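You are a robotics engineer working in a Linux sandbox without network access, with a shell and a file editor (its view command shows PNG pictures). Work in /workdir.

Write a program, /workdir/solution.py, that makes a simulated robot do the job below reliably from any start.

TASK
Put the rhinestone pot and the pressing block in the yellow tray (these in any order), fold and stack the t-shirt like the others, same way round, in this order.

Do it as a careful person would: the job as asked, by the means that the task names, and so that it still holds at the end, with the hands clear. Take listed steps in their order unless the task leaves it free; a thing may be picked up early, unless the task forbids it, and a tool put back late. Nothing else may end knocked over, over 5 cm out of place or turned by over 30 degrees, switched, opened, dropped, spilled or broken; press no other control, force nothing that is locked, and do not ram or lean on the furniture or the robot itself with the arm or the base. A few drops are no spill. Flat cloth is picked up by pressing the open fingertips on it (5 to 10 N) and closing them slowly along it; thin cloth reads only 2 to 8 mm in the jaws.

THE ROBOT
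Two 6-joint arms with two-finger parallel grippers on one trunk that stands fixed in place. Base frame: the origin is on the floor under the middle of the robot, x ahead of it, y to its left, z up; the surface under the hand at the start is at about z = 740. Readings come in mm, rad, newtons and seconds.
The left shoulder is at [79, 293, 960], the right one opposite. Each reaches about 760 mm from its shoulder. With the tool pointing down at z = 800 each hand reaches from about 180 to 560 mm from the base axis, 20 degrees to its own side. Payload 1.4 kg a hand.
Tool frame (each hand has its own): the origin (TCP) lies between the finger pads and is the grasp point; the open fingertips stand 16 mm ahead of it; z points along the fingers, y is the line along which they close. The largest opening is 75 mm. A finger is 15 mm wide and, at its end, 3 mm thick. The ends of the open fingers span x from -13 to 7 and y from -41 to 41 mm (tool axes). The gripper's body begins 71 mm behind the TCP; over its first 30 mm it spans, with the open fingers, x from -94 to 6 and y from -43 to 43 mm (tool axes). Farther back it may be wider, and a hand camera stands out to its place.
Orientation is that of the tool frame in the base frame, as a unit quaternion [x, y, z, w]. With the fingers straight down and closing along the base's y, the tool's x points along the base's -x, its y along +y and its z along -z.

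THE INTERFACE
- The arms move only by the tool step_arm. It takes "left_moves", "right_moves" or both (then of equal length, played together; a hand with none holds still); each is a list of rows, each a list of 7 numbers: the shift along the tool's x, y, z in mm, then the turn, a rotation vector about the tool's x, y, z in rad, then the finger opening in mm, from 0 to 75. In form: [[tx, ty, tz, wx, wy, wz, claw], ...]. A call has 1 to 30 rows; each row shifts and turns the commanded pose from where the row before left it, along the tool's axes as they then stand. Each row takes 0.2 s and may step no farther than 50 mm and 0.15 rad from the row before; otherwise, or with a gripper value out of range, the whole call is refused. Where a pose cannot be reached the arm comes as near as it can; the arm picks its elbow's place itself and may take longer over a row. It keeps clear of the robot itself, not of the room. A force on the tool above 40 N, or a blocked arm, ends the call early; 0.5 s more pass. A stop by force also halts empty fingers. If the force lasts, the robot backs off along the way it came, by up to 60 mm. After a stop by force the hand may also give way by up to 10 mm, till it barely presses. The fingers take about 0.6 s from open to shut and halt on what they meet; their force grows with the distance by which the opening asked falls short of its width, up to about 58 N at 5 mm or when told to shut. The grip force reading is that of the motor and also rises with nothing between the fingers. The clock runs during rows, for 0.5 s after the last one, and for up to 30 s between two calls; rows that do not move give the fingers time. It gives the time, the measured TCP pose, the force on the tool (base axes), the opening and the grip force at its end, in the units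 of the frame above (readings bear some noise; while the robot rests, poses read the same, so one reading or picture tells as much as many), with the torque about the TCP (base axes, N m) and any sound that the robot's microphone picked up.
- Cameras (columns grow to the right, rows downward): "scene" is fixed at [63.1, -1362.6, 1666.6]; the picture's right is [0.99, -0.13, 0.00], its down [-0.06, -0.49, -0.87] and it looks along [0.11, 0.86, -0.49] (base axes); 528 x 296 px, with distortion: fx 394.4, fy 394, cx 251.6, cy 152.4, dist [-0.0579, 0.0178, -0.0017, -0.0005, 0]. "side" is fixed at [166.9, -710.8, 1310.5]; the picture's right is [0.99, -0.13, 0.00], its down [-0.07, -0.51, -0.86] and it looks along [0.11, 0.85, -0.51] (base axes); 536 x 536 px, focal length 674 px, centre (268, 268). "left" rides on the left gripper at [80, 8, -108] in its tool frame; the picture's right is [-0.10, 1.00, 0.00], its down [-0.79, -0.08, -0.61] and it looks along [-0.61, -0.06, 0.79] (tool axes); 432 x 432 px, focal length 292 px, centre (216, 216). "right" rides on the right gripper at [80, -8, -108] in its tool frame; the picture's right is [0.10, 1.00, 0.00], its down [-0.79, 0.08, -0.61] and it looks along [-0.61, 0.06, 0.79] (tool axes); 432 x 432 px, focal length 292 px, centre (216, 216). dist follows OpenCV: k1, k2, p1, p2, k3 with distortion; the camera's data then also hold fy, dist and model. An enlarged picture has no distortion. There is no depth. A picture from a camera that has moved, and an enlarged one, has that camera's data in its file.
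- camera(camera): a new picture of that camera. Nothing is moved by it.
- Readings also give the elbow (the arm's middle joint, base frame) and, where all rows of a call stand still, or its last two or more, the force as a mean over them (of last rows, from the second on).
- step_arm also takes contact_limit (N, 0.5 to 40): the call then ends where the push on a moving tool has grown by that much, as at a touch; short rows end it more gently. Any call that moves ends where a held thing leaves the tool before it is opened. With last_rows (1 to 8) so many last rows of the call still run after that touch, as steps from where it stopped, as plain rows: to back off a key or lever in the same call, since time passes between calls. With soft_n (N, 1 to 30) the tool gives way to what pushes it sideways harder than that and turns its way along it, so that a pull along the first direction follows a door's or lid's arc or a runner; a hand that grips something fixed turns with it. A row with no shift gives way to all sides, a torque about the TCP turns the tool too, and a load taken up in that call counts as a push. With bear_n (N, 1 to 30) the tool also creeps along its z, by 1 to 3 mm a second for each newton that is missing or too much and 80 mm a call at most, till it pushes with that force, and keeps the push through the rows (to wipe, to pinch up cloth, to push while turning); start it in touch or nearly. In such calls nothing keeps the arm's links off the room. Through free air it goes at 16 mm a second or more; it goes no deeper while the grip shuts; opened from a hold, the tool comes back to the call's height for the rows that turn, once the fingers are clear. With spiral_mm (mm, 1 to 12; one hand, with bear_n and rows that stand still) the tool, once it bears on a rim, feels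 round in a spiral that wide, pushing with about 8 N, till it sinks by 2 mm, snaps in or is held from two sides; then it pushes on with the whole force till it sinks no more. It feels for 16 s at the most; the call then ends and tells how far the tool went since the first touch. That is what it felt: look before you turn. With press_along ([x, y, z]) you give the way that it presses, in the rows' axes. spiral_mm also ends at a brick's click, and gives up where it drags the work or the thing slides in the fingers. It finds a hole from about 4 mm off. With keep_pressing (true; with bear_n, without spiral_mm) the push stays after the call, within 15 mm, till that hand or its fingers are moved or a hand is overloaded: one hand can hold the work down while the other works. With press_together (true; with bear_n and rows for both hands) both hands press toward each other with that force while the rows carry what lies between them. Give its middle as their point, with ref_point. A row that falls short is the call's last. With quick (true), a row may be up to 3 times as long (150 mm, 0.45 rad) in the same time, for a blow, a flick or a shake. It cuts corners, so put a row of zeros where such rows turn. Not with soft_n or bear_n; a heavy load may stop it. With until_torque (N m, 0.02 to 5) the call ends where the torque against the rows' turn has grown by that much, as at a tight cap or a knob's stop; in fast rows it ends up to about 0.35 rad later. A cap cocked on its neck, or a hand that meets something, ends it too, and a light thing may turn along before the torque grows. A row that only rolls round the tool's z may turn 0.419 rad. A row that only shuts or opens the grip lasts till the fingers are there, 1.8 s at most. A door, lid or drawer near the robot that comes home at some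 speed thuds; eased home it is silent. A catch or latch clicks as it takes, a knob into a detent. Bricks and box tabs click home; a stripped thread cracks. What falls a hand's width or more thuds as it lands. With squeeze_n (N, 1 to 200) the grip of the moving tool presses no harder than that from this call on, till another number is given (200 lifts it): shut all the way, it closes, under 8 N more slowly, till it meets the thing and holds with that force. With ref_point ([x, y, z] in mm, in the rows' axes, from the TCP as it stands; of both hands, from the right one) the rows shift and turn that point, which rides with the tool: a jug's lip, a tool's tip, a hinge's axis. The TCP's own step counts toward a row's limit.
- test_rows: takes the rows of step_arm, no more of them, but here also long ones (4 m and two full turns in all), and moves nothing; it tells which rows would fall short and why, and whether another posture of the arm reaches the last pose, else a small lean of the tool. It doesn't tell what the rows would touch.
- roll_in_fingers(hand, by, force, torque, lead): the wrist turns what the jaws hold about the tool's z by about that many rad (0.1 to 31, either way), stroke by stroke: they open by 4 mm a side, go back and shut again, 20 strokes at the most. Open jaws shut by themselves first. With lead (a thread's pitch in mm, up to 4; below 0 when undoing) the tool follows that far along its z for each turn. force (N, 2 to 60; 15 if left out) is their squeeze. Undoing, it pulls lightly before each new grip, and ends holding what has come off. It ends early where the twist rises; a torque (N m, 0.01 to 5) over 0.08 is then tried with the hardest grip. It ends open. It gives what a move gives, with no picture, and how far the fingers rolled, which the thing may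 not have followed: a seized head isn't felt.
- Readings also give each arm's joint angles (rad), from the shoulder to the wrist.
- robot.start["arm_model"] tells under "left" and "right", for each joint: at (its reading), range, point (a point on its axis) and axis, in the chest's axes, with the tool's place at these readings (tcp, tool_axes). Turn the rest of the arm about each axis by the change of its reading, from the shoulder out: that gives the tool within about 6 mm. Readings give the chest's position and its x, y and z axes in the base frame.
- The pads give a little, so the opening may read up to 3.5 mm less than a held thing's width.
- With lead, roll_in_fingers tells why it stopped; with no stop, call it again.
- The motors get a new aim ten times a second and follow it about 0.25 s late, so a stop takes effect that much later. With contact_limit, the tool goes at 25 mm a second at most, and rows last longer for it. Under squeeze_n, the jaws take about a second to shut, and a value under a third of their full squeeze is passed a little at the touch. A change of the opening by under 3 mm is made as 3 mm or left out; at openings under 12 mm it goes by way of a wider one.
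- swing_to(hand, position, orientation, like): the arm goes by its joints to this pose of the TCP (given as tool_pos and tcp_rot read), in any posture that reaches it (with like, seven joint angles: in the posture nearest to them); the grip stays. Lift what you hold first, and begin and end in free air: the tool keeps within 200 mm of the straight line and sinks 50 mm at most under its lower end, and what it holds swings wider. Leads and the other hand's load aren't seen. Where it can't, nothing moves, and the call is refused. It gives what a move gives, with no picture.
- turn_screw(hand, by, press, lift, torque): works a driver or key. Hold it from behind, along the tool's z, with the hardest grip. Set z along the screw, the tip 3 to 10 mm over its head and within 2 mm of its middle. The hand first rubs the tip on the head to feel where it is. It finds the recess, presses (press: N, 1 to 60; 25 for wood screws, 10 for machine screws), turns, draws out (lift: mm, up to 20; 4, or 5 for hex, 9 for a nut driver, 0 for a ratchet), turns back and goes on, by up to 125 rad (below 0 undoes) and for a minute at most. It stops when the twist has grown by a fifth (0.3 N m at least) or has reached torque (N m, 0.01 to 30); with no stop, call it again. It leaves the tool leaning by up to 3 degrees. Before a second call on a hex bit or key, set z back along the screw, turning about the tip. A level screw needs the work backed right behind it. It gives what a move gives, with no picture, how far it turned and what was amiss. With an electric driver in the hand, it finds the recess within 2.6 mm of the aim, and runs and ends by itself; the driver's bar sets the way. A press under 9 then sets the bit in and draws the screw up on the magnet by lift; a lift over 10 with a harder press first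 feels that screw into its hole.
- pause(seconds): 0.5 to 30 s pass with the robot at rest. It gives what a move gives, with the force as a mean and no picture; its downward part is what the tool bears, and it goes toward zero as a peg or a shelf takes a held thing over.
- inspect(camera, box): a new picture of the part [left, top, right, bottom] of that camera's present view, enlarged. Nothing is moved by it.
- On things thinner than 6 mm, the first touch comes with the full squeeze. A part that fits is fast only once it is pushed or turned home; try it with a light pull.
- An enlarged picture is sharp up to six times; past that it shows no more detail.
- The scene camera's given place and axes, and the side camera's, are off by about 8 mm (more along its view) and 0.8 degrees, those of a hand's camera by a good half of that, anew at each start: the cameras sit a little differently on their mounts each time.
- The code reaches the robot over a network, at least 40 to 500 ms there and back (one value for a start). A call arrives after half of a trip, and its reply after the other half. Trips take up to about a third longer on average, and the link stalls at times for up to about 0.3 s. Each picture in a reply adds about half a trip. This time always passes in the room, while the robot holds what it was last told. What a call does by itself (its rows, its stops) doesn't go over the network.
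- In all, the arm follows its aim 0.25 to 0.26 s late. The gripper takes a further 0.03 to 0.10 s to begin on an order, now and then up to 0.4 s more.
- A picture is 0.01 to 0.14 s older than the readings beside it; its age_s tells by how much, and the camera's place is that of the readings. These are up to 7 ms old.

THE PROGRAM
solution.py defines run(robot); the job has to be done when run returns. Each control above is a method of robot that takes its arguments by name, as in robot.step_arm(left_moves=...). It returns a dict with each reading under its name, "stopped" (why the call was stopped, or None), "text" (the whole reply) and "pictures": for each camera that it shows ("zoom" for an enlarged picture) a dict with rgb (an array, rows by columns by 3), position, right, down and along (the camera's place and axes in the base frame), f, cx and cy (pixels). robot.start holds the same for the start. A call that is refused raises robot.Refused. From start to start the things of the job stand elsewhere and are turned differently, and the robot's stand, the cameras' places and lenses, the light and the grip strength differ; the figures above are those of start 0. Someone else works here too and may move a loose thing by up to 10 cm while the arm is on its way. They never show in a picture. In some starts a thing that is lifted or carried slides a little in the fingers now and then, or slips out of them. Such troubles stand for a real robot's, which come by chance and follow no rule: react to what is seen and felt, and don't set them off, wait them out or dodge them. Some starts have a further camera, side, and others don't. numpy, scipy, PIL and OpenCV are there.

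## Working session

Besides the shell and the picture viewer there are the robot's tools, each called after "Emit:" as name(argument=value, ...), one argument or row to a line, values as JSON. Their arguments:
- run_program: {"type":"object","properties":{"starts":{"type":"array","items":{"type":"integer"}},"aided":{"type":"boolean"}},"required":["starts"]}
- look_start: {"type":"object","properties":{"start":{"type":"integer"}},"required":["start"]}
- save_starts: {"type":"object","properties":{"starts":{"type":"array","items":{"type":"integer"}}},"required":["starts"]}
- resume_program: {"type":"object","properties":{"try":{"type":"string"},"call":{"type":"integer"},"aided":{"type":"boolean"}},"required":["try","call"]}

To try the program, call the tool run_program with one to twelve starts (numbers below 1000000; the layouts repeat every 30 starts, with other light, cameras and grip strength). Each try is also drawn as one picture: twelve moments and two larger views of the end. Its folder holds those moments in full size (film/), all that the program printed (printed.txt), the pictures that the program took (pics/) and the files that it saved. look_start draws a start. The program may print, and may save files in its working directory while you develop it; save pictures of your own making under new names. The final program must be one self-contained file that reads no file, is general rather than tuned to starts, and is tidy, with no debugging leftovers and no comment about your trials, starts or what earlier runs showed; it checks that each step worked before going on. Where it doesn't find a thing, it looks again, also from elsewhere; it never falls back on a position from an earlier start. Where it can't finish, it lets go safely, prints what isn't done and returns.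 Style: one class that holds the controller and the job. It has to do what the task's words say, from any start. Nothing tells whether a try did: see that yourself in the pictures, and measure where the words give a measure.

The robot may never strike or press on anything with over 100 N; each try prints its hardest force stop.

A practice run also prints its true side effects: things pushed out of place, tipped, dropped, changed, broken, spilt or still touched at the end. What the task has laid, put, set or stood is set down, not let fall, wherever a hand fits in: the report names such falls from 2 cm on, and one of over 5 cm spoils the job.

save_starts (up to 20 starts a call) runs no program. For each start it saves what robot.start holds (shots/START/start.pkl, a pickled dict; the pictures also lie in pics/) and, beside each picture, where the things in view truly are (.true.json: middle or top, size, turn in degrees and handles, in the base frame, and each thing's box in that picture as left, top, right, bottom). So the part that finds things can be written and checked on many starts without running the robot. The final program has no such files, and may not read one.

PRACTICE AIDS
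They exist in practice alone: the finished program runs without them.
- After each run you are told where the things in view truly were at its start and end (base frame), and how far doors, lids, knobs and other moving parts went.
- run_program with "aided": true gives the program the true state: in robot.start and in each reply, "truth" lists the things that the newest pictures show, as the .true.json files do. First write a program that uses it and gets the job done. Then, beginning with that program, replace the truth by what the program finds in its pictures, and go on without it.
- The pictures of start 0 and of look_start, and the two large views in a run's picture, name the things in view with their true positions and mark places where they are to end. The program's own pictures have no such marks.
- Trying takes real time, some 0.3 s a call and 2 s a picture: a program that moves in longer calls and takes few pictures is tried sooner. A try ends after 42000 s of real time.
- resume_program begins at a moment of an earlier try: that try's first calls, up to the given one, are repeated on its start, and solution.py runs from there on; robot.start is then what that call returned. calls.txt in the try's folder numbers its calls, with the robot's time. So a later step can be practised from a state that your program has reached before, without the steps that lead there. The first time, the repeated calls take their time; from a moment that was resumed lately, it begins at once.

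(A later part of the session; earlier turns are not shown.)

```bash
cd /workdir && sed -n 420,900p job.py
```

```text
                p = np.r_[target[:2], TABLE] + sight * (z - TABLE) / sight[2] - axes @ ([80, 0, -108] - TIP)
                if p[0] > 215 and self.arrange({hand: (p, axes)}, self.home([hand]), turning=200)[1] < 1:
                    self.travel({hand: (p, axes, 75.0)})
                    return [self.look(hand)]
        return []

    def view(self, hand, picture):
        """A hand camera's picture with the camera's place in the tool frame, as it is read."""
        p = np.array(self.now[hand + "_tool_pos"])
        axes = Rotation.from_quat(self.now[hand + "_tcp_rot"]).as_matrix()
        view = dict(hand=hand, q=self.read_joints(hand), f=picture["f"],
                    rgb=cv2.GaussianBlur(picture["rgb"].astype(np.float32), (0, 0), 0.8),
                    centre=np.array([picture["cx"], picture["cy"]]) - 0.5,
                    mount=axes.T @ (picture["position"] - p),
                    mount_axes=axes.T @ np.array([picture[k] for k in ("right", "down", "along")]).T)
        return self.locate(view, self.error[hand])

    def mounted(self, view, error):
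        return dict(view, position=view["mount"] + view["mount_axes"] @ error[6:9],
                    axes=view["mount_axes"] @ rot(error[9:]))

    def locate(self, view, error):
        p, axes = self.forward(view["hand"], view["q"] + error[:6])[:2]
        view = self.mounted(view, error)
        return dict(view, position=p + axes @ view["position"], axes=axes @ view["axes"])

    def find_fingers(self, views):
        """The pixels that the open gripper hides in every view, and its two fingertips."""
        score = np.max([np.maximum(v["rgb"].max(-1) / (0.62 * np.percentile(v["rgb"][..., 1], 90)),
                                   tealness(v["rgb"]) / 0.1) for v in views], 0)
        mask = cv2.morphologyEx((score < 1).astype(np.uint8), cv2.MORPH_OPEN, np.ones((2, 2)))
        mask[:150] = 0
        labels = cv2.connectedComponents(mask)[1]
        tips = []
        for left, right in ((90, 216), (216, 340)):
            count = np.bincount(labels[260:300, left:right].ravel())
            count[0] = 0
            ys, xs = np.nonzero(labels[:300, left:right] == count.argmax())
            tips.append((xs[ys < ys.min() + 4].mean() + left, ys.min()))
        return cv2.dilate(mask, np.ones((7, 7))) > 0, np.array(tips)

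    def cloth_edges(self, view):
        """Pixels where cloth ends against the table, and pixels just outside them."""
        rgb = view["rgb"]
        mask = cv2.morphologyEx((tealness(rgb) > 0.09).astype(np.uint8), cv2.MORPH_OPEN, np.ones((3, 3)))
        found = [np.zeros((0, 4))]
        for contour in cv2.findContours(mask, cv2.RETR_EXTERNAL, cv2.CHAIN_APPROX_NONE)[0]:
            if len(contour) > 60:
                c = contour[:, 0].astype(float)
                along = np.roll(c, -3, 0) - np.roll(c, 3, 0)
                out = along[:, ::-1] * [-1, 1] / (np.linalg.norm(along, axis=1)[:, None] + 1e-9)
                probe = np.round(c + 5 * out).astype(int)
                inside = (probe >= 0).all(1) & (probe < mask.shape[::-1]).all(1)
                c, out, (x, y) = c[inside], out[inside], probe[inside].T
                free = ~self.hidden[view["hand"]][y, x] & (rgb[y, x, 0] > 0.5 * np.median(rgb[..., 1][mask > 0]))
                found.append(np.c_[c + 0.6 * out, c + 2 * out][free])
        return np.split(np.vstack(found), 2, axis=1)

    def paint(self, view, colour):
        """+1 for the pixels of that colour, -1 for the others, 0 for those that can't tell."""
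        rgb, seen = view["rgb"], ~self.hidden[view["hand"]]
        teal = tealness(rgb) > 0.1
        bare = rgb[seen & ~teal]
        r, g, b = np.moveaxis(rgb / np.median(bare[bare[:, 1] >= np.percentile(bare[:, 1], 30)], 0), -1, 0)
        warm, ruddy = r - b > 0.25 * r + 0.02, r - g > 0.38 * (r - b)
        if colour == "dark":
            shade = r / (cv2.morphologyEx(r, cv2.MORPH_CLOSE, np.ones((25, 25))) + 0.01)
            vote = np.where(teal, -1, np.clip((0.68 - shade) / 0.15, -1, 1))
        elif colour == "yellow":
            vote = np.where(warm, 1.0 - ruddy, np.where((r < 0.4) & ~teal, 0, -1))
        else:
            vote = np.where(teal if colour == "teal" else warm & ruddy, 1, -1)
        return (vote * seen).astype(np.float32)

    def match(self, views, name, near=None, radius=0.0):
        """The pose at which the thing's outline best fits the views, and how well (1 at best)."""
        colour, polygons, heights, angles = LOOKS[name]
        cell = 5.0 if colour == "teal" else 2.0
        xs, ys = np.arange(100, self.corner[0], cell), np.arange(-850, self.corner[1], cell)
        angles = rad(angles) + (near[2] if name == "stack" else 0)
        grid = np.stack([*np.meshgrid(xs, ys, indexing="ij"), np.full((len(xs), len(ys)), TABLE)], -1)
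        total, count = np.zeros((2, len(xs), len(ys)), np.float32)
        for view in views:
            paint = self.paint(view, colour)
            vote = np.min([cv2.remap(paint, np.nan_to_num(project(view, grid + z * UP), nan=-9).astype(np.float32),
                                     None, cv2.INTER_LINEAR) for z in heights], 0)
            total, count = total + vote, count + np.abs(vote)
        seen = total / np.maximum(count, 1)
        middle = (polygons[0].min(0) + polygons[0].max(0)) / 2
        half = int(np.linalg.norm(polygons[0] - middle, axis=1).max() / cell) + 8
        best = (-np.inf, None)
        for angle in angles:
            shape = np.zeros((2 * half + 1,) * 2, np.uint8)
            corners = [placed(polygon - middle, np.array([0, 0, angle])) / cell + half for polygon in polygons]
            cv2.fillPoly(shape, [np.round(c[:, ::-1] * 16).astype(np.int32) for c in corners], 1, shift=4)
            around = cv2.dilate(shape, np.ones((9, 9))) - shape
            kernel = (shape / shape.sum() - around / around.sum()) / 2
            score = cv2.filter2D(seen, -1, kernel.astype(np.float32), borderType=cv2.BORDER_CONSTANT)
            if near is not None:
                score[np.linalg.norm(grid[..., :2] - near[:2], axis=-1) > radius] = -1
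            at = np.unravel_index(score.argmax(), score.shape)
            if score[at] > best[0]:
                best = score[at], np.r_[placed(-middle, np.r_[grid[at][:2], angle]), angle]
        self.note("match", name, best[1][:2].round(), np.degrees(best[1][2]).round(), round(float(best[0]), 2))  # dev
        return best[1], float(best[0])

    def rim(self, views, low, high):
        """Points and outward normals of the cloth's outline; its edges reach from height low to high."""
        found = [np.zeros((0, 4))]
        for view in views:
            edge, outside = self.cloth_edges(view)
            out = (ground(view, outside, low) - ground(view, edge, low))[:, :2]
            near, far = ground(view, edge, low)[:, :2], ground(view, edge, high)[:, :2]
            averted = ((near - view["position"][:2]) * out).sum(1, keepdims=True) > 0
            found.append(np.c_[np.where(averted, far, near), out / np.linalg.norm(out, axis=1)[:, None]])
        return np.vstack(found)

    def calibrate(self, views, tips, shirt):
        """Fit joint offsets, camera mounts and the shirt's pose to its outline in all views."""
        points, normals = outline_points(SHIRT)
        tree = cKDTree(np.c_[points, 30 * normals])
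        edges = [[e[::max(1, len(e) // 90)] for e in self.cloth_edges(v)] for v in views]
        spread = np.r_[rad([0.7, 0.8, 1.2, 2.5, 2.0, 3.0]), 3, 3, 8, rad([0.5, 0.5, 0.5])]
        spread = np.r_[spread, spread, 60, 60, 0.15]

        def unpack(x):
            x = x * spread
            errors = dict(left=x[:12], right=x[12:24])
            return errors, shirt + x[24:], [self.locate(v, errors[v["hand"]]) for v in views]

        def pair(x, gate):
            _, pose, located = unpack(x)
            pairs = []
            for view, (edge, outside) in zip(located, edges):
                a, b = (local(ground(view, e, TABLE + 3), pose) for e in (edge, outside))
                distance, index = tree.query(np.c_[a, 30 * (b - a) / np.linalg.norm(b - a, axis=1)[:, None]])
                pairs.append((edge[distance < gate], index[distance < gate]))
            return pairs

        def misfit(x, pairs):
            errors, pose, located = unpack(x)
            gaps = []
            for view, (edge, index) in zip(located, pairs):
                seen = ground(view, edge, TABLE + 3)
                gap = ((local(seen, pose) - points[index]) * normals[index]).sum(1)
                gaps.append(gap * view["f"] / np.linalg.norm(seen - view["position"], axis=1))
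            return np.concatenate(gaps), errors

        def residual(x, pairs, scale):
            gaps, errors = misfit(x, pairs)
            parts = [x, np.sign(gaps) * np.sqrt(np.log1p((gaps / scale) ** 2)) * 0.6]
            for hand in tips:
                view = self.mounted(next(v for v in views if v["hand"] == hand), errors[hand])
                parts.append((project(view, FINGERTIPS) - tips[hand]).ravel() / 1.2)
            return np.concatenate(parts)

        x = np.zeros(27)
        for gate, scale in ((70, 15), (50, 10), (35, 6), (25, 3), (18, 2), (15, 1.5)):
            pairs = pair(x, gate)
            x = least_squares(residual, x, args=(pairs, scale), max_nfev=5).x
        self.error, pose, _ = unpack(x)
        return pose, float(np.median(np.abs(misfit(x, pairs)[0])))

    def survey(self):
        """Find the flat shirt, and learn from it where the hands and their cameras truly are."""
        views = [self.view(hand, self.robot.start["pictures"][hand]) for hand in HANDS]
        for x, y in ((300, -50), (360, -130), (360, 30)):
            self.travel({"left": ([x, y + 250, 985], tool(rad(-25)), 75), "right": ([x, y - 250, 985], tool(rad(15)), 75)})
            views += [self.look(hand) for hand in HANDS]
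            for hand in HANDS:
                self.hidden[hand] = self.find_fingers([v for v in views if v["hand"] == hand])[0]
            shirt, score = self.match(views, "shirt")
            if score < 0.3:
                continue
            tips = {}
            for hand, side in SIDE.items():
                for u, v, yaw, z in ((250, 170, 15, 1130), (150, 120, -75, 1050), (330, 60, -35, 1100), (290, 190, -20, 980)):
                    views += self.peek(hand, placed([u, side * v], shirt), rad(yaw * side), z)
                self.hidden[hand], tips[hand] = self.find_fingers([v for v in views if v["hand"] == hand])
            self.shirt, misfit = self.calibrate(views, tips, shirt)
            self.note("shirt", self.shirt.round(3), "misfit", round(misfit, 2))  # dev
            if misfit < 2:
                x, y = self.shirt[:2] + CORNER
                self.blocks["back wall"] = np.array([x + 500, y, 0]), (500, 3000), 3000
                self.blocks["side wall"] = np.array([x, y + 500, 0]), (3000, 500), 3000
                self.corner = np.array([x, y])
                return
        raise RuntimeError("the t-shirt was not found")

    def seek(self, name, hand, spots, radius, height, good):
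        """Look at one spot after the other till the thing is found, then at the thing itself from a height."""
        for spot in spots:
            views = self.peek(hand, spot)
            pose, score = self.match(views, name, spot, radius)
            if score > 0.28 and (score < good + 0.1 or norm(pose[:2] - spot[:2]) > 70):
                views = self.peek(hand, pose, height=height)
                pose, score = self.match(views, name, pose, 110)
            if score > good:
                return pose, views
        raise RuntimeError(f"the {name} was not found")

    def find(self, name):
        """The tray or one of the loose things."""
        spots = [placed(spot, self.shirt) for spot in ((180, 330), (100, 470), (100, 200), (330, 430), (320, 150))]
        self.seen[name] = self.seek(name, "left", [self.seen.get(name, spots[0]), *spots], 260, 1020, 0.5)[0]

    def find_pile(self, name, spots, radius):
        """The pose of the pile, or of the stack that it is with the t-shirt on it, and its outline."""
        pose, views = self.seek(name, "right", spots, radius, 1130, 0.42)
        self.mosaic(views, pose, PILE_TOP + 10 + 20 * (name == "stack"), 200, name)  # dev
        edge = self.rim(views, *(TABLE + np.array(LOOKS[name][2]) - 2))
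        return align(edge, FOLDED, pose), edge

    # ---- the tray

    def in_tray(self, name):
        corners = oblong(*2 * LOOSE[name][0]) if name == "block" else LID
        return (np.abs(local(placed(corners, self.seen[name]), self.seen["tray"])) < TRAY - 2).all()

    def slot(self, name, height):
        return np.r_[placed([LOOSE[name][1], 0], self.seen["tray"]), TABLE + height]

    def strain(self, place, axes):
        """By how many mm and degrees the left hand falls short of a pose."""
        q, fault = self.arrange({"left": (place, axes)}, self.home(["left"]), turning=200)
        return fault + np.degrees(norm(rotvec(self.fingertips("left", q["left"])[1].T @ axes)))

    def plan_grip(self, name, opening):
        """Tool axes to take the thing with, clear of its neighbours, and axes to set it down with."""
        thing, tray = self.seen[name], self.seen["tray"]
        place = np.r_[thing[:2], TABLE + 8]
        near = [(pose, LOOSE[other][0], TABLE + 37) for other, pose in self.seen.items() if other in LOOSE and other != name]
        near += [(np.r_[placed([0, side * (TRAY[1] - 3)], tray), tray[2]], (TRAY[0], 3), TABLE + 24) for side in (1, -1)]
        near += [(np.r_[placed([side * (TRAY[0] - 3), 0], tray), tray[2]], (3, TRAY[1]), TABLE + 24) for side in (1, -1)]
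        fingers = np.array([(x, side * (opening / 2 + 4), z) for side in (1, -1)
                            for x, z in ((10, 0), (-10, 0), (-27, -18), (-44, -36))])
        takes = thing[2] + rad([0, 180]) if name == "block" else rad(np.arange(-120, 121, 30))
        puts = tray[2] + rad([0, 180] if name == "block" else [0, 25, -25, 180])
        options = []
        for tilt in rad([10, 20, 0, 30, -10, -20]):
            cost, put = min((self.strain(self.slot(name, 12), tool(yaw, tilt)) + 0.1 * k, yaw) for k, yaw in enumerate(puts))
            for yaw in takes:
                axes = tool(yaw, tilt)
                room = min(block_gap(block, place + fingers @ axes.T)[0].min() for block in near)
                options.append((cost + self.strain(place, axes) + max(0, 14 - room) + abs(tilt - 0.2) + abs(wrap(yaw - put)) / 3,
                                axes, tool(put, tilt)))
        self.note("grip cost", round(min(o[0] for o in options), 1))  # dev
        return min(options, key=lambda option: option[0])[1:]

    def carries(self, name):
        return abs(self.now["left_width"] - 2 * LOOSE[name][0][1]) < 8

    def settle(self, place, **options):
        """Bring the left fingertips to a place, and make up for what they stay off it."""
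        done = self.line({"left": (place, None, None)}, step=12, rest=2, **options)
        off = place - self.pose("left")[0]
        return done and (norm(off) < 4 or self.shift(["left"], np.clip(off, -8, 8) * 0.7, rest=2))

    def let_go(self, opening):
        self.jaws(["left"], opening, rest=1)
        self.shift(["left"], 45 * UP, step=15)
        self.shift(["left"], 60 * UP)

    def move_to_tray(self, name):
        """One attempt; whatever goes wrong, the hand ends open above the table."""
        opening = 2 * LOOSE[name][0][1] + 28
        for _ in range(4):
            before = self.seen[name]
            take, put = self.plan_grip(name, opening)
            self.travel({"left": (np.r_[before[:2], TABLE + 100], take, 75.0)})
            pose, score = self.match([self.look("left")], name, before, 130)
            if score < 0.45:
                return
            self.seen[name] = pose
            if norm(pose[:2] - before[:2]) < 20 and (name == "pot" or abs(wrap(pose[2] - before[2], np.pi)) < 0.2):
                break
        else:
            return
        if name == "block":
            take = rot(wrap(pose[2] - before[2], np.pi) * UP) @ take
        place = np.r_[pose[:2], TABLE + 9]
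        self.line({"left": (place + 45 * UP, take, opening)}, step=20, rest=2)
        pose, score = self.match([self.look("left")], name, pose, 130)
        if score > 0.35 and norm(pose[:2] - place[:2]) > 14:
            return self.shift(["left"], 60 * UP)
        if not self.settle(place) or self.pose("left")[0][2] > place[2] + 9:
            return self.let_go(opening)
        self.jaws(["left"], 0.0, rest=2, squeeze_n=16)
        self.shot("take", place, 150)  # dev
        height = self.pose("left")[0][2] - TABLE
        if not self.carries(name) or not self.shift(["left"], 44 * UP, step=15, rest=1):
            return self.let_go(opening)
        tray = self.seen["tray"]
        for _ in range(3):
            if not self.line({"left": (self.slot(name, height + 44), put, None)}, step=20, rest=2) or not self.carries(name):
                return self.let_go(opening)
            view = [self.look("left")]
            pose, score = self.match(view, "tray", tray, 140)
            if score < max(0.25, self.match(view, "tray", self.seen["tray"], 12)[1] + 0.15):
                break
            self.seen["tray"] = pose
            put = rot(wrap(pose[2] - tray[2], np.pi) * UP) @ put
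            tray = pose
        self.settle(self.slot(name, height + 30))
        self.line({"left": (self.slot(name, height + 2), None, None)}, step=8, rest=2)
        if self.pose("left")[0][2] > TABLE + height + 16:
            self.shift(["left"], 45 * UP, step=15)
            self.line({"left": (place + 44 * UP, take, None)}, step=20)
            self.settle(place)
        self.seen[name] = np.r_[self.pose("left")[0][:2], tray[2]]
        self.shot("put", self.slot(name, 0), 150)  # dev
        self.let_go(opening - 10)

    def fill_tray(self):
        for _ in range(9):
            for name in ("tray", *LOOSE):
                self.find(name)
            left = [name for name in LOOSE if not self.in_tray(name)]
            if not left:
                return
            self.move_to_tray(left[0])
        raise RuntimeError(f"the {left[0]} would not go in the tray")

    def tray_edge(self):
        return placed(oblong(*2 * TRAY), self.seen["tray"])[:, 1].min()

    # ---- the shirt

    def holds(self, hand):
        return self.now[hand + "_width"] > 0.9

    def pinch(self, grips, opening):
        """Pinch cloth by its edge. grips gives each hand's (place for the inner finger, outward
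        direction, tool axes); returns where the inner fingers came down."""
        caught, hands = {}, list(grips)
        middle = np.mean([grip[0] for grip in grips.values()], 0)
        for deeper in (0, 12, 24):
            spots = {hand: grips[hand][0] + grips[hand][1] * (opening / 2 - deeper)
                     + np.clip(middle - grips[hand][0], -50, 50) * deeper / 120 for hand in hands}
            q = self.arrange({hand: (np.r_[spots[hand], TABLE + 3], grips[hand][2]) for hand in hands},
                             self.home(hands), level=300)[0]
            axes = {hand: self.fingertips(hand, q[hand])[1] for hand in hands}

            def at(height):
                return {hand: (np.r_[spots[hand], TABLE + height + 10 * abs(axes[hand][2, 0])], axes[hand], opening)
                        for hand in hands}

            if deeper:
                self.line(at(35), step=15)
            else:
                self.travel(at(65), rest=0)
            push = 5 + deeper / 8
            self.line(at(12), step=20, rest=1)
            self.line(at(2), rows=3, rest=2, push=(0, push))
            caught.update({hand: self.pose(hand)[0][:2] - grips[hand][1] * opening / 2 for hand in hands})
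            for _ in range(3):
                if self.jaws(hands, 0.0, rows=3, push=(push, push), squeeze_n=200):
                    break
            self.shift(hands, 14 * UP, rows=2, rest=1)
            hands = [hand for hand in hands if not self.holds(hand)]
            if not hands:
                return caught
            self.note("MISSED", hands)  # dev
            self.jaws(hands, opening)
            self.shift(hands, 25 * UP)
        raise RuntimeError("the cloth could not be pinched")

    def scan(self):
        """Views of the shirt from hem to collar."""
        views = self.peek("left", placed([130, 0], self.shirt)) + self.peek("right", placed([350, 0], self.shirt))
        self.mosaic(views, placed([220, 0], self.shirt))  # dev
        return views

    def turn_over(self, side, spots, crease, drag=0.0):
        """Pinch the shirt's edge at spots (along, across) and lay it over the crease, drawing the
        shirt toward that side by drag on the way."""
        out = heading(self.shirt[2] + side * np.pi / 2)
        places = {hand: placed([u, side * v], self.shirt) for hand, (u, v) in spots.items()}
        self.park(*HANDS)
        caught = self.pinch({hand: (place, out[:2], tool(self.shirt[2], rad(np.interp(place[0], [520, 630], [0, 25]))))
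                             for hand, place in places.items()}, 40.0)
        hands = sorted(spots, key=lambda hand: spots[hand][0])
        start = {hand: self.goal(hand)[1] for hand in hands}
        held = {hand: local(caught[hand], self.shirt) * [1, side] for hand in hands}
        self.note("held", {h: p.round() for h, p in held.items()})  # dev
        self.shirt[:2] += np.mean([self.pose(hand)[0][:2] - caught[hand] for hand in hands], 0)

        def point(hand, across, height):
            return np.r_[placed([held[hand][0] + 5, side * across], self.shirt), TABLE + 4 + height]

        def arc(hand, angle):
            line = np.interp(held[hand][0], [0, 430], crease)
            radius = held[hand][1] - line
            return point(hand, line + radius * np.cos(angle), (0.75 * radius + 13) * np.sin(angle) + 9 * angle / np.pi)

        first = rad(30)
        if drag > 20:
            self.line({hand: (point(hand, 0.64 * v, 0.6 * v), start[hand], None) for hand, (_, v) in held.items()})
            self.shirt[:2] += drag * out[:2]
            self.line({hand: (point(hand, 0.784 * v, 0.6 * v), start[hand], None) for hand, (_, v) in held.items()},
                      step=20, rest=1)
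            first = rad(80)
        self.line({hand: (arc(hand, first), start[hand], None) for hand in hands}, rows=2)
        end = {hand: rot(heading(self.shirt[2]) * side * rad(30 * (SIDE[hand] != side))) @ start[hand] for hand in hands}
        self.follow({hand: [(arc(hand, first + (np.pi - first) * t), blend(start[hand], end[hand], min(1, 1.3 * t)), 0.0, 0.0)
                            for t in np.r_[np.linspace(0.1, 1, 10), 1]] for hand in hands})
        self.jaws(hands, 30.0)
        self.line({hand: (self.goal(hand)[0] + (9 if SIDE[hand] == side else self.V["sweep"]) * UP - 12 * out, start[hand], None) for hand in hands}, step=10)
        self.shift(hands, -28 * out, step=10)
        self.shift(hands, 45 * UP, back=45, step=25)
        self.park(*hands)

    def fold_side(self, side, crease, drag=0.0):
        """Fold one side in; returns how far from the middle the fold lies at the hem and the shoulder."""
        own = HANDS[side < 0]
        spots = {own: (325, 222), OTHER[own]: (max(35, 262 - self.shirt[0]), 135)}
        for _ in range(3):
            self.turn_over(side, spots, crease, drag)
            edge = self.rim(self.scan(), TABLE + 4, TABLE + 9)
            if side > 0:
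                self.shirt = align(edge, SHIRT, self.shirt, 70)
            points = local(edge, self.shirt) * [1, side]
            points = points[(np.abs(points - [220, 0]) < [240, 275]).all(1)]
            spots, drag = {}, 0.0
            for hand, part in ((own, points[:, 0] > 235), (OTHER[own], points[:, 0] < 120)):
                if part.sum() > 30 and np.percentile(points[part, 1], 95) > crease.max() + 42:
                    u, v = points[part][points[part, 1] >= np.percentile(points[part, 1], 90)].mean(0)
                    spots[hand] = np.clip(u, max(35, 262 - self.shirt[0]), 340), v - 28
            if not spots:
                return side * border(edge, self.shirt, 1, side, side * crease.mean(), (0, 430)), edge
            self.note("REFOLD", spots)  # dev
        raise RuntimeError("a side of the t-shirt would not stay folded")

    def rub(self, way, yaws, thickness):
        """Press the right hand's open fingers on the cloth, and take it along a way over the table."""
        self.park("left")
        self.travel({"right": (np.r_[way[0], TABLE + 85], tool(yaws[0]), 75.0)}, rest=0)
        self.line({"right": (np.r_[way[0], TABLE + 25], None, None)}, step=20, rest=1)
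        self.line({"right": (np.r_[way[0], TABLE + thickness], None, None)}, rows=4, rest=1, push=(0, 4))
        self.follow({"right": [(np.r_[p, TABLE + thickness], tool(yaw), 75.0, 4.0) for p, yaw in zip(way, yaws)]})
        self.shift(["right"], 70 * UP, step=15)

    def fold_sides(self):
        """Fold both sides in and leave the hem where both hands get at it; returns half its width."""
        self.shirt = align(self.rim(self.scan(), TABLE + 3, TABLE + 3), SHIRT, self.shirt)
        left = self.fold_side(1, self.V['crease'], min(-12, self.tray_edge() - 125) - self.shirt[1])[0]
        self.note("left", left.round(), self.shirt.round(2))  # dev
        edge = self.fold_side(-1, self.V['crease'] - np.clip(left - self.V['crease'], -12, 12) / 2)[1]
        for _ in range(3):
            self.shirt, length, sides = fit_folded(edge, self.shirt, 440)
            self.note("strip", self.shirt.round(2), round(length), sides.round().tolist())  # dev
            if length < 380 or np.abs(sides).max() > 125:
                raise RuntimeError("the t-shirt's sides are not folded straight")
            if self.shirt[0] > 236:
                return np.abs(sides[:, 0]).mean()
            ahead = 262 - self.shirt[0]
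            self.rub([placed([335 + ahead * t, 0], self.shirt) for t in np.linspace(0, 1, 8)], [self.shirt[2]] * 8, 6)
            self.shirt[:2] = placed([ahead - 8, 0], self.shirt)
            edge = self.rim(self.scan(), TABLE + 4, TABLE + 9)
        raise RuntimeError("the t-shirt's hem is too near to be pinched")

    def carry(self, pose, along, half, z, lean=(30, 30), pitch=0.0, **options):
        """Move both hands, half a span to each side of a point of the line pose."""
        nod = rot(-heading(pose[2] + np.pi / 2) * rad(pitch))
        done = self.line({hand: (np.r_[placed([along, side * half], pose), z], nod @ tool(pose[2] - side * np.pi / 2, rad(tilt)), None)
                          for (hand, side), tilt in zip(SIDE.items(), lean)}, **options)
        if not (done and all(self.holds(hand) for hand in HANDS)):
            raise RuntimeError("the cloth slipped out of the fingers")

    def pinch_edge(self, pose, half, bite, opening):
        """Pinch both corners of the edge whose middle is at pose; the cloth lies ahead of it."""
        self.park(*HANDS)
        facing = wrap(pose[2], np.pi)
        sign = round(np.cos(pose[2] - facing))
        caught = self.pinch({hand: (placed([bite, sign * side * half], pose), -heading(pose[2])[:2],
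                                    tool(facing - side * np.pi / 2, rad(30))) for hand, side in SIDE.items()}, opening)
        tips = np.array([self.pose(hand)[0] for hand in HANDS])
        return local(np.mean(list(caught.values()), 0), pose)[0], norm(tips[0] - tips[1]) / 2, tips.mean(0)[:2]

    def unroll(self, way):
        """Let go of an edge, and stroke out the roll that the pinch has left in it."""
```

```bash
cd /workdir && sed -n 900,1078p job.py; echo ------; cat dev.py; echo ------; cat t.py; echo -----; cat dry.py; echo ----; cat ev.py; echo; echo ----; cat c7.py
```

```text
        """Let go of an edge, and stroke out the roll that the pinch has left in it."""
        self.jaws(HANDS, 30.0)
        self.shift(HANDS, 4 * UP + 30 * way, step=10)
        self.shift(HANDS, 15 * UP + 25 * way, back=45, step=20)
        self.shift(HANDS, 50 * UP)
        self.park(*HANDS)

    def halve(self, half):
        """Lay the hem over the collar, with the shirt drawn nearer on the way."""
        bite, half, _ = self.pinch_edge(self.shirt, max(54, half - 28), 33, 40.0)
        self.carry(self.shirt, bite + 10, half, TABLE + 74)
        self.shirt[:2] += heading(self.shirt[2])[:2] * (150 - self.shirt[0])
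        self.carry(self.shirt, bite + 80, half, TABLE + 174, step=20, rest=1)
        self.carry(self.shirt, 250, half, TABLE + 169)
        self.carry(self.shirt, 340, half, TABLE + 109)
        self.carry(self.shirt, self.V["hem"] - bite, half, TABLE + 26, step=25, rest=1)
        self.unroll(heading(self.shirt[2]))
        return np.r_[placed([225, 0], self.shirt), self.shirt[2]]

    def find_packet(self, pose):
        """The halved shirt whose fold's middle is about at pose: that pose, its length and its sides."""
        for hand in ("right", "left"):
            views = self.peek(hand, placed([110, 0], pose))
            self.mosaic(views, placed([110, 0], pose), TABLE + 10, 200, 'pack')  # dev
            with suppress(RuntimeError):
                found = fit_folded(self.rim(views, TABLE + 4, TABLE + 14), pose, 220)
                self.note("packet", found[0][:2].round(), np.degrees(found[0][2]).round(), round(found[1]), found[2].round().tolist())  # dev
                if abs(found[1] - 220) < 45:
                    return found
        raise RuntimeError("the t-shirt is not folded in half")

    def spin(self, packet, angle):
        """Turn the packet on the table under the open fingers, and leave it next to the tray."""
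        start = placed([105, 0], packet)
        turn = wrap(angle - packet[2] + np.pi / 2) - np.pi / 2
        turn = turn - 2 * np.pi * (turn > np.pi / 2)
        turn += np.sign(turn) * rad(12)
        end = np.array([435.0, min(35, self.tray_edge() - 118)])
        wide = np.array([440.0, min(0, self.tray_edge() - 155)]) if abs(turn) > 1 else end
        shares = np.linspace(0, 1, 30)
        way = np.array([np.interp(shares, [0, 0.2, 0.8, 1], axis) for axis in np.array([start, wide, wide, end]).T]).T
        self.rub(way, rad(32) + turn * (shares - 0.5), 8)
        return np.r_[end - 105 * heading(angle)[:2], angle]

    def shove(self, pile, goal):
        """Slide the pile to a pose on its left or right: far with open fingers, or a little with shut ones."""
        turn = goal[2] - pile[2]
        along, across = local(goal, pile + [0, 0, turn / 2])
        side, count = np.sign(across), int(abs(across) / 13) + 1
        poses = [pile]
        for _ in range(count):
            step = placed([along / count, across / count], poses[-1] + [0, 0, turn / count / 2])
            poses.append(np.r_[step, poses[-1][2] + turn / count])
        opening, limit = (75.0, 45) if abs(across) > 130 else (2.0, 78)
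        offset = np.clip((82 ** 2 * turn - side * 95 * along) / across, -limit, limit)

        def at(pose, gap, height):
            place = placed([offset, -side * (103 + gap)], pose)
            return np.r_[place, TABLE + height], tool(min(pose[2] - side * np.pi / 2, self.yaw_limit(place)), rad(-2)), opening

        self.note("shove", pile[:2].round(), np.degrees(pile[2]).round(), goal[:2].round(), np.degrees(goal[2]).round(), round(offset))  # dev
        self.park("left")
        self.travel({"right": at(pile, 32, 130)}, rest=0)
        self.line({"right": at(pile, 32, 7)}, step=20, rest=1, level=300)
        self.line({"right": at(pile, 0, 7)}, step=10, level=300)
        self.follow({"right": [(*at(pose, 0, 7), 0.0) for pose in [*poses[1:], poses[-1], poses[-1]]]}, level=300)
        self.shot("pushed", goal, 220)  # dev
        self.line({"right": at(poses[-1], 32, 14)}, step=12, level=300)
        self.line({"right": at(poses[-1], 38, 140)}, level=300)
        return goal

    def yaw_limit(self, place):
        """How far to the left the right hand can turn over a place."""
        return bearing(place - self.model["right"]["points"][0, :2]) + self.model["right"]["limits"][5, 1] - 0.05

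    def fetch_pile(self, pile, y):
        """Slide the pile to that y, ending nearly square to the robot and within both hands' reach."""
        for _ in range(3):
            way = y - pile[1]
            if way < 25:
                return pile
            angle = pile[2] + np.clip(0.15 - pile[2], -way / 650, way / 650)
            x = np.clip(410, *(pile[0] - way * np.tan((pile[2] + angle) / 2 + rad([12, -12]))))
            pile = self.find_pile("pile", [self.shove(pile, np.array([x, y, angle])), pile], 110)[0]
        raise RuntimeError("the pile would not slide")

    def stack(self, packet, length, sides, pile):
        """Hang the packet from its fold and lay it on the pile from the far edge on, collar up."""
        _, half, middle = self.pinch_edge(packet, np.abs(sides[:, 0]).mean() - self.V["inset"], self.V["bite"], self.V["bite"] + 8.0)
        self.shot("grip", packet, 260)  # dev
        here, half = np.r_[middle, packet[2] + np.pi], half + 2
        pile = np.r_[placed([0, -local(middle, packet)[1]], pile), pile[2]]
        self.note("off middle", local(middle, packet).round())  # dev
        top = PILE_TOP + length + 15
        self.carry(here, -30, half, TABLE + 100)
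        self.carry(here, -90, half, TABLE + 190)
        self.carry(here, -110, half, top + 20)
        self.shot("hang", placed([-110, 0], here), 200, 930)  # dev
        for along, across, z, lean, pitch in self.V["path"]:
            self.carry(np.r_[placed([0, across], pile), pile[2]], along, half, z + (top if along > 50 else PILE_TOP), lean, pitch, step=20, rest=1)
            self.shot("lay", pile, 230, 860)  # dev
        self.unroll(-heading(pile[2]))

    def return_pile(self, name, pile, home):
        """Slide the pile back to where it stood; returns its pose and its outline."""
        spots = [pile, home]
        for tries_left in range(4, -1, -1):
            seen, edge = self.find_pile(name, spots, 130)
            if tries_left < 4 or name == "pile" or norm(seen[:2] - pile[:2]) > 45:
                pile = seen
            self.note("pile at", pile[:2].round(), np.degrees(pile[2]).round(), "home", home[:2].round(), np.degrees(home[2]).round())  # dev
            way = local(pile, home)[1]
            if way < 22 or not tries_left:
                break
            goal = home
            if way > 150:
                angle = min(home[2], self.yaw_limit(placed([0, 160], home)) - np.pi / 2)
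                if home[2] - angle > rad(6):
                    goal = np.r_[placed([0, 50 + 90 * (home[2] - angle)], np.r_[home[:2], (home[2] + angle) / 2]), angle]
            spots = [self.shove(pile, goal), pile]
        if norm(pile[:2] - home[:2]) > 48 or abs(pile[2] - home[2]) > rad(28):
            raise RuntimeError("the pile is not back in its place")
        return pile, edge

    def fold_and_stack(self):
        spots = [placed(spot, self.shirt) for spot in ((200, -390), (200, -550), (380, -450))]
        self.mark("stowed", spots=spots)  # dev
        half = self.fold_sides()
        self.mark("strip", spots=spots, half=half)  # dev
        packet = self.find_packet(self.halve(half))[0]
        self.mark("halved", packet=packet, spots=spots)  # dev
        home = self.find_pile("pile", spots, 170)[0]
        for _ in range(3):
            packet, length, sides = self.find_packet(self.spin(packet, np.pi))
            if abs(wrap(packet[2] - np.pi)) < rad(18):
                break
        else:
            raise RuntimeError("the t-shirt would not turn round")
        name, pile = "pile", home
        try:
            pile = self.fetch_pile(home, placed([110, 0], packet)[1] - 240)
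            packet, length, sides = self.find_packet(packet)
            self.mark("ready", packet=packet, length=length, sides=sides, pile=pile, place=home)  # dev
            self.stack(packet, length, sides, pile)
            name = "stack"
        finally:
            self.release()
            pile, edge = self.return_pile(name, pile, home)
        beyond = (np.abs(local(edge, pile)) - [115, 95]).max(1)
        self.note("beyond", np.percentile(beyond[beyond < 100], [50, 90, 97]).round())  # dev
        if np.percentile(beyond[beyond < 100], 97) > 25:
            raise RuntimeError("the t-shirt hangs over the edge of the pile")

    # ---- the job

    def release(self):
        """Lower whatever is still held, let it go and move the hands out of the way."""
        shut = [hand for hand in HANDS if self.width[hand] < 1]
        if shut:
            drop = max(0.0, min(self.pose(hand)[0][2] for hand in shut) - PILE_TOP - 25)
            self.shift(shut, -drop * UP, step=20)
            self.jaws(shut, 60.0)
        self.park(*sorted(HANDS, key=lambda hand: self.goal(hand)[0][0]))

    def work(self):
        steps = [(self.survey, "finding the t-shirt"), (self.fill_tray, "putting the pot and the block in the tray"),
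                 (self.fold_and_stack, "folding and stacking the t-shirt")]
        try:
            while steps:
                steps[0][0]()
                steps.pop(0)
        except (RuntimeError, self.robot.Refused) as trouble:
            print(f"Not done: {'; '.join(text for _, text in steps)} ({trouble}).")
        with suppress(RuntimeError, self.robot.Refused):
            self.release()


def run(robot):
    Job(robot).work()
------


import time,pickle,os,re,inspect,traceback
START=int(re.search(r'start(\d+)',os.getcwd()).group(1)) if 'start' in os.getcwd() else 0
def ypr(R):
    z=R[:,2]; return np.degrees([np.arctan2(-R[0,1],R[1,1]),np.arctan2(z[0],-z[2]),np.arctan2(z[1],-z[2])]).round().astype(int)
class Dev(Job):
    shots=True
    def setup(s,robot):
        s.t0=time.time(); s.f=open('log.txt','w'); s.n=0; s.truth=robot.start.get('truth',[]); s.robot=robot; s.count=0
    def __init__(s,robot):
        s.setup(robot); s.cams=robot.start['pictures']; super().__init__(robot)
    def note(s,*a):
        if a[0]=='TROUBLE': a=('TROUBLE',[l for l in a[1].split('\n') if not l.startswith(('left_','right_','chest','clock','left joints','right joints'))])
        print('  ',*a,file=s.f,flush=True)
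    def caller(s):
        return ([f.function for f in inspect.stack(0)[2:9] if f.function not in('follow','line','travel','send','run','<module>','shift','jaws','scan','<dictcomp>')]+[''])[0]
    def send(s,tracks,**k):
        goal={h:s.fingertips(h,t[-1][0]) for h,t in tracks.items()}
        ok=super().send(tracks,**k)
        for h in tracks:
            p,R=s.pose(h); F=np.array(s.now.get(h+'_mean force',s.now[h+'_ft_force']))
            print(f"[{time.time()-s.t0:.0f}s c{s.now['clock']}] {s.caller()} {h[0]} p{p.round(0)} err{(p-goal[h][0]).round(0)} ypr{ypr(R)} F{F.round(1)} w{s.now[h+'_width']} g{s.now[h+'_finger_force']}".replace('. ',' ').replace('.]',']'),file=s.f,flush=True)
        return ok
    def look(s,hand):
        r=s.robot.camera(camera=hand); s.truth=r.get('truth',s.truth); s.n+=1
        v=s.view(hand,r['pictures'][hand])
        pickle.dump(dict(v,rgb=r['pictures'][hand]['rgb'],truth=s.truth,hidden=s.hidden.get(hand)),open(f'v{s.n:02d}_{hand}.pkl','wb'))
        return v
    def mark(s,tag,**k):
        s.note('MARK',tag,'clock',s.now['clock'])
        pickle.dump(dict({n:v for n,v in s.__dict__.items() if n in ('model','error','hidden','shirt','seen','blocks','joints','aim','drag','width','cams','corner')},**k),open(f'{tag}.pkl','wb'))
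    def logtruth(s):
        for t in s.truth:
            if t['name']=='teal t-shirt': s.note('TRUTH',t['centre'],'neck',t.get('neck'),'top',t['top_z'],'open',t['lies_open'])
        P=[(t['centre'][:2],t['yaw']+90) for t in s.truth if t['name'].startswith('folded')]
        if P: s.note('TRUTH pile',P)
    def where(s,T):
        S=[t for t in T if t['name']=='teal t-shirt']; P=sorted([t for t in T+s.truth if t['name'].startswith('folded')],key=lambda t:-t['centre'][2])
        if S and P:
            pose=np.r_[P[0]['centre'][:2],rad(P[0]['yaw']+90)]; f=lambda p:'%d,%d,%d'%(*local(p,pose),p[2]-782)
            s.note('WHERE hands',*[f(s.pose(h)[0]) for h in HANDS],'neck',f(S[0]['neck']),'hem',*map(f,S[0]['own_corners'][:2]),'slv',*map(f,S[0]['own_corners'][2:]))
    def shot(s,tag,at,r=330,z=780):
        if not s.shots: return
        c='side' if 'side' in s.cams else 'scene'; pic=s.cams[c]
        q=(np.r_[at[:2],z]-pic['position'])@np.array([pic['right'],pic['down'],pic['along']]).T
        u=np.array([pic['cx'],pic['cy']])+pic['f']*q[:2]/q[2]; k=pic['f']*r/q[2]; H,W=pic['rgb'].shape[:2]
        try: rep=s.robot.inspect(camera=c,box=[int(max(0,u[0]-k)),int(max(0,u[1]-k)),int(min(W,u[0]+k)),int(min(H,u[1]+k))])
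        except Exception as e: return
        if tag in('hang','lay'): s.where(rep.get('truth',[]))
        s.n+=1; cv2.imwrite(f's{s.n:02d}_{tag}.png',rep['pictures']['zoom']['rgb'][...,::-1])
    def mosaic(s,views,spot,z=748,r=280,tag='scan'):
        if not views: return
        X,Y=np.meshgrid(spot[0]+np.arange(r,-r,-1.),spot[1]+np.arange(r,-r,-1.),indexing='ij'); tot=0;cnt=1e-9
        for v in views:
            px=np.nan_to_num(project(v,np.stack([X,Y,X*0+z],-1)),nan=-9).astype(np.float32)
            w=cv2.distanceTransform(np.pad(~s.hidden[v['hand']],1).astype(np.uint8),cv2.DIST_L2,3)[1:-1,1:-1]**4
            w=cv2.remap(w,px,None,cv2.INTER_LINEAR)[...,None]; tot=tot+w*cv2.remap(v['rgb'],px,None,cv2.INTER_CUBIC); cnt=cnt+w
        im=(tot/cnt).clip(0,255).astype(np.uint8)
        for k in range(-250,251,50):
            for j in range(-250,251,50): cv2.circle(im,(r+k,r+j),1,(255,0,0),-1)
        s.n+=1; s.count+=1; cv2.imwrite(f"t{s.n:02d}_{tag}.png",im[...,::-1]); s.logtruth()
def resumed(robot,folder,tag):
    d=Dev.__new__(Dev); d.setup(robot)
    d.__dict__.update(pickle.load(open(f'/workdir/runs/{folder}/{tag}.pkl','rb')))
    d.now=robot.pause(seconds=0.5)
    for h in HANDS: d.width[h]=min(75.,d.now[h+'_width']); d.anchor(h)
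    return d
def pop():
    import fcntl
    with open('/workdir/queue.txt','r+') as f:
        fcntl.flock(f,fcntl.LOCK_EX); L=f.read().strip().split('\n'); f.seek(0); f.truncate(); f.write('\n'.join(L[1:])+'\n')
    return eval('dict('+L[0]+')')
------
F=(50,15); M=(40,22); N=(36,26)
STARTS=[62,66,67,71,72,75,76,78,85,89,63,86]
P0=[(110,10,20,F,0),(100,10,-20,F,0),(70,10,-45,F,5),(-10,5,130,F,15),(-72,0,55,M,30),(-94,0,20,N,30)]
P1=[(130,10,20,F,0),(125,10,-58,F,0),(60,10,-64,F,5),(-10,5,125,F,15),(-72,0,55,M,30),(-94,0,20,N,30)]
def run(robot):
    k=STARTS.index(START)
    Dev.V=dict(inset=22,bite=42,hem=426,sweep=(5,9,13)[k%3],crease=np.array([(95.,88.)[k//6],88.]),path=(P0,P1)[k%2])
    d=Dev(robot); d.note({a:b for a,b in Dev.V.items() if a!='path'},'P',k%2)
    try: d.work()
    except Exception: d.note(traceback.format_exc()); print('CRASH')
-----
import sys,pickle,json,glob,numpy as np,time
from job import *
from mont import load
np.set_printoptions(suppress=True,linewidth=200)
PILES=pickle.load(open('piles.pkl','rb'))
def ypr(R):
    z=R[:,2]; return np.degrees([np.arctan2(-R[0,1],R[1,1]),np.arctan2(z[0],-z[2]),np.arctan2(z[1],-z[2])]).round().astype(int)
class Rob:
    Refused=KeyError
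    def __init__(s,n): s.start=load(n)
def edges(poly,pose):
    p,n=outline_points(poly); return np.c_[placed(p,pose),placed(n,pose*[0,0,1])]
class D(Job):
    F=(50,15); V=dict(inset=22,bite=42,hem=426,sweep=9,crease=np.array([92.,88.]),path=[(130,10,20,F,0),(125,10,-58,F,0),(60,10,-64,F,5),(-10,5,125,F,15),(-72,0,55,(40,22),30),(-94,0,20,(36,26),30)]); verbose=False
    def __init__(s,n):
        super().__init__(Rob(n)); T={}
        for f in glob.glob(f'shots/{n}/pics/*.true.json'):
            for t in json.load(open(f))['things']:
                if 'centre' in t: T[t['name']]=t
        c=T['teal t-shirt']['centre']; s.true=dict(shirt=np.array([c[0]-231,c[1],0.]))
        for k,name,d in (('tray','yellow tray',(275,338)),('pot','rhinestone pot',(100,400)),('block','pressing block',(100,260))):
            t=T.get(name); s.true[k]=np.r_[t['centre'][:2],wrap(rad(t['yaw']+90*(k=='tray')),np.pi)] if t else np.r_[s.true['shirt'][:2]+d,0]
        p=PILES.get(n,(460,-500,0)); s.true['pile']=np.r_[p[:2],rad(p[2])]; s.poly=SHIRT; s.cur=None; s.n=n
    def who(s):
        import inspect
        return [f.function for f in inspect.stack(0)[2:8] if f.function not in('follow','line','travel','send','shift','jaws','note','carry')][0]
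    def note(s,*a):
        if s.verbose or a[0].startswith('FAULT') or (a[0]=='grip cost' and a[1]>3): print(s.n,s.who(),*a)
    def shot(s,*a): pass
    def mosaic(s,*a): pass
    def mark(s,*a,**k): pass
    def survey(s):
        s.shirt=s.true['shirt'].copy(); x,y=s.shirt[:2]+CORNER
        s.blocks["back wall"] = np.array([x + 500, y, 0]), (500, 3000), 3000
        s.blocks["side wall"] = np.array([x, y + 500, 0]), (3000, 500), 3000
    def look(s,h): return h
    def match(s,v,name,near=None,radius=0): return s.true['pile' if name=='stack' else name].copy(),0.9*bool(v)
    def carries(s,n): return True
    def holds(s,h): return True
    def move_to_tray(s,name):
        super().move_to_tray(name); s.true[name]=np.r_[s.slot(name,0)[:2],s.true['tray'][2]]
    def rim(s,v,lo,hi):
        if hi>TABLE+25: return edges(FOLDED,s.true['pile'])
        if lo>PILE_TOP: return edges(FOLDED,s.true['pile'])
        if s.cur is not None: return edges(mirrored([(0,90),(212,90)]),s.cur)
        return edges(s.poly,s.shirt)
    def turn_over(s,side,*a):
        super().turn_over(side,*a); s.poly=np.c_[s.poly[:,0],np.clip(s.poly[:,1],-90 if side<0 else -999,90)]
        if side<0: s.poly=mirrored([(0,84),(440,90)]); s.shirt[0]-=18
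    def halve(s,h): s.cur=super().halve(h); return s.cur
    def spin(s,*a): s.cur=super().spin(*a); return s.cur
    def shove(s,*a):
        s.true['pile']=super().shove(*a); s.verbose and print(s.n,'pile',a[0][:2].round(),np.degrees(a[0][2]).round(),'->',s.true['pile'][:2].round(),np.degrees(s.true['pile'][2]).round()) 
        return s.true['pile']
    def unroll(s,w):
        s.verbose and print(s.n,'release',[(s.pose(h)[0].round().tolist(),ypr(s.pose(h)[1]).tolist()) for h in HANDS]); super().unroll(w)
    def send(s,tracks,**k):
        for h,t in tracks.items():
            jump=np.abs(np.diff([s.joints[h]]+[x[0] for x in t],axis=0)).max()
            if jump>0.35: print(s.n,s.who(),'JUMP',h,round(jump,2))
            s.joints[h]=t[-1][0]; s.width[h]=t[-1][1]
            q=np.zeros(7); q[JOINTS]=t[-1][0]; s.now=dict(s.now); s.now[h+'_joint angles']=q
            if s.verbose: print('  ',s.who(),h,s.pose(h)[0].round(),ypr(s.pose(h)[1]))
        return True
if __name__=='__main__':
    D.verbose='-v' in sys.argv
    for n in [int(a) for a in sys.argv[1:] if a!='-v']: D(n).work()
----
import pickle,glob,sys,numpy as np
from job import *
np.set_printoptions(suppress=True,linewidth=200)
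run=int(sys.argv[1])
def L(d): return [pickle.load(open(f,'rb'))['truth'] for f in sorted(glob.glob(d+'/v*.pkl'))]
for d in sorted(glob.glob(f'runs/{run:03d}_*'),key=lambda d:int(d.split('start')[1].split('_')[0])):
    Ts=L(d); out=d.split('start')[1]; last=None; offs=[]
    for T in Ts:
        P=sorted([t for t in T if t['name'].startswith('folded')],key=lambda t:-t['centre'][2]); S=[t for t in T if t['name']=='teal t-shirt']
        if len(P)==2:
            pose=np.r_[P[0]['centre'][:2],rad(P[0]['yaw']+90)]; o=tuple(local(P[1]['centre'],pose).round().astype(int).tolist())
            if not offs or offs[-1]!=o: offs.append(o)
            if S and S[0]['centre'][2]>770 and (last is None or '-l' in sys.argv): last=(S[0],pose)
    if last:
        s,pose=last; f=lambda p:' '.join(f"{a:.0f}" for a in [*local(p,pose),p[2]-782])
        out+=f" ctr({f(s['centre'])}) neck({f(s['neck'])}) top{s['top_z']-782:.0f} op{s['lies_open']} C "+'|'.join(f(c) for c in s['corners'])+' hem '+'|'.join(f(c) for c in s['own_corners'][:2])
    print(out,offs if '-o' in sys.argv else '')

----
import glob,pickle,sys,re,numpy as np
from job import *
np.set_printoptions(suppress=True,precision=0)
J=Job.__new__(Job)
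def tips(edge,pose,length):
    p=local(edge,pose); p=p[(p[:,0]>length-45)&(p[:,0]<length+25)&(np.abs(p[:,1])<110)]
    vs=np.arange(-40,41.); out=[]
    prof=lambda v: np.interp(np.abs(v),[0,15,35,54,66,95],[98,98,103,113,103,95])
    for v in vs:
        q=p[np.abs(p[:,1]-v)<72]; r=q[:,0]-prof(q[:,1]-v); r=r-np.polyval(np.polyfit(q[:,1],r,1),q[:,1]); out.append(np.mean(np.minimum(np.abs(r),6)))
    return vs[np.argmin(out)],min(out)
for run in sys.argv[1:]:
  for d in sorted(glob.glob(f'runs/{int(run):03d}_*'),key=lambda d:int(d.split('start')[1])):
    fs=sorted(glob.glob(d+'/t*_pack.png'))
    if not fs: continue
    i=int(fs[-1].split('/t')[1].split('_')[0]); v=pickle.load(open(glob.glob(f'{d}/v{i-1:02d}_*')[0],'rb'))
    t=[t for t in v['truth'] if t['name']=='teal t-shirt'][0]
    J.hidden={v['hand']:v['hidden']}; v['rgb']=cv2.GaussianBlur(v['rgb'].astype(np.float32),(0,0),0.8)
    R=pickle.load(open(d+'/ready.pkl','rb')); pose,length=R['packet'],R['length']
    edge=J.rim([v],TABLE+4,TABLE+14); p=local(edge,pose)
    near=(p[:,0]>length-35)&(p[:,0]<length+25)&(np.abs(p[:,1])<85)
    try: fit=align(edge[near],FOLDED,np.r_[placed([length-113,0],pose),pose[2]]); a=local(placed([98,0],fit),pose)
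    except RuntimeError: a=None
    c=np.array(t['corners']); n=np.array(t['neck']); o=np.argsort(np.linalg.norm(c-n,axis=1)); m=c[o[2:]].mean(0)
    f=local(c[o[2:]],pose); f=f[np.argsort(f[:,1])]
    print(d[5:],'true neck',local(n,pose),'fold',f.ravel(),'rel %.0f'%(local(n,pose)-local(m,pose))[1],'align',a,'tips %.0f %.1f'%tips(edge,pose,length),'len %.0f'%length)
```

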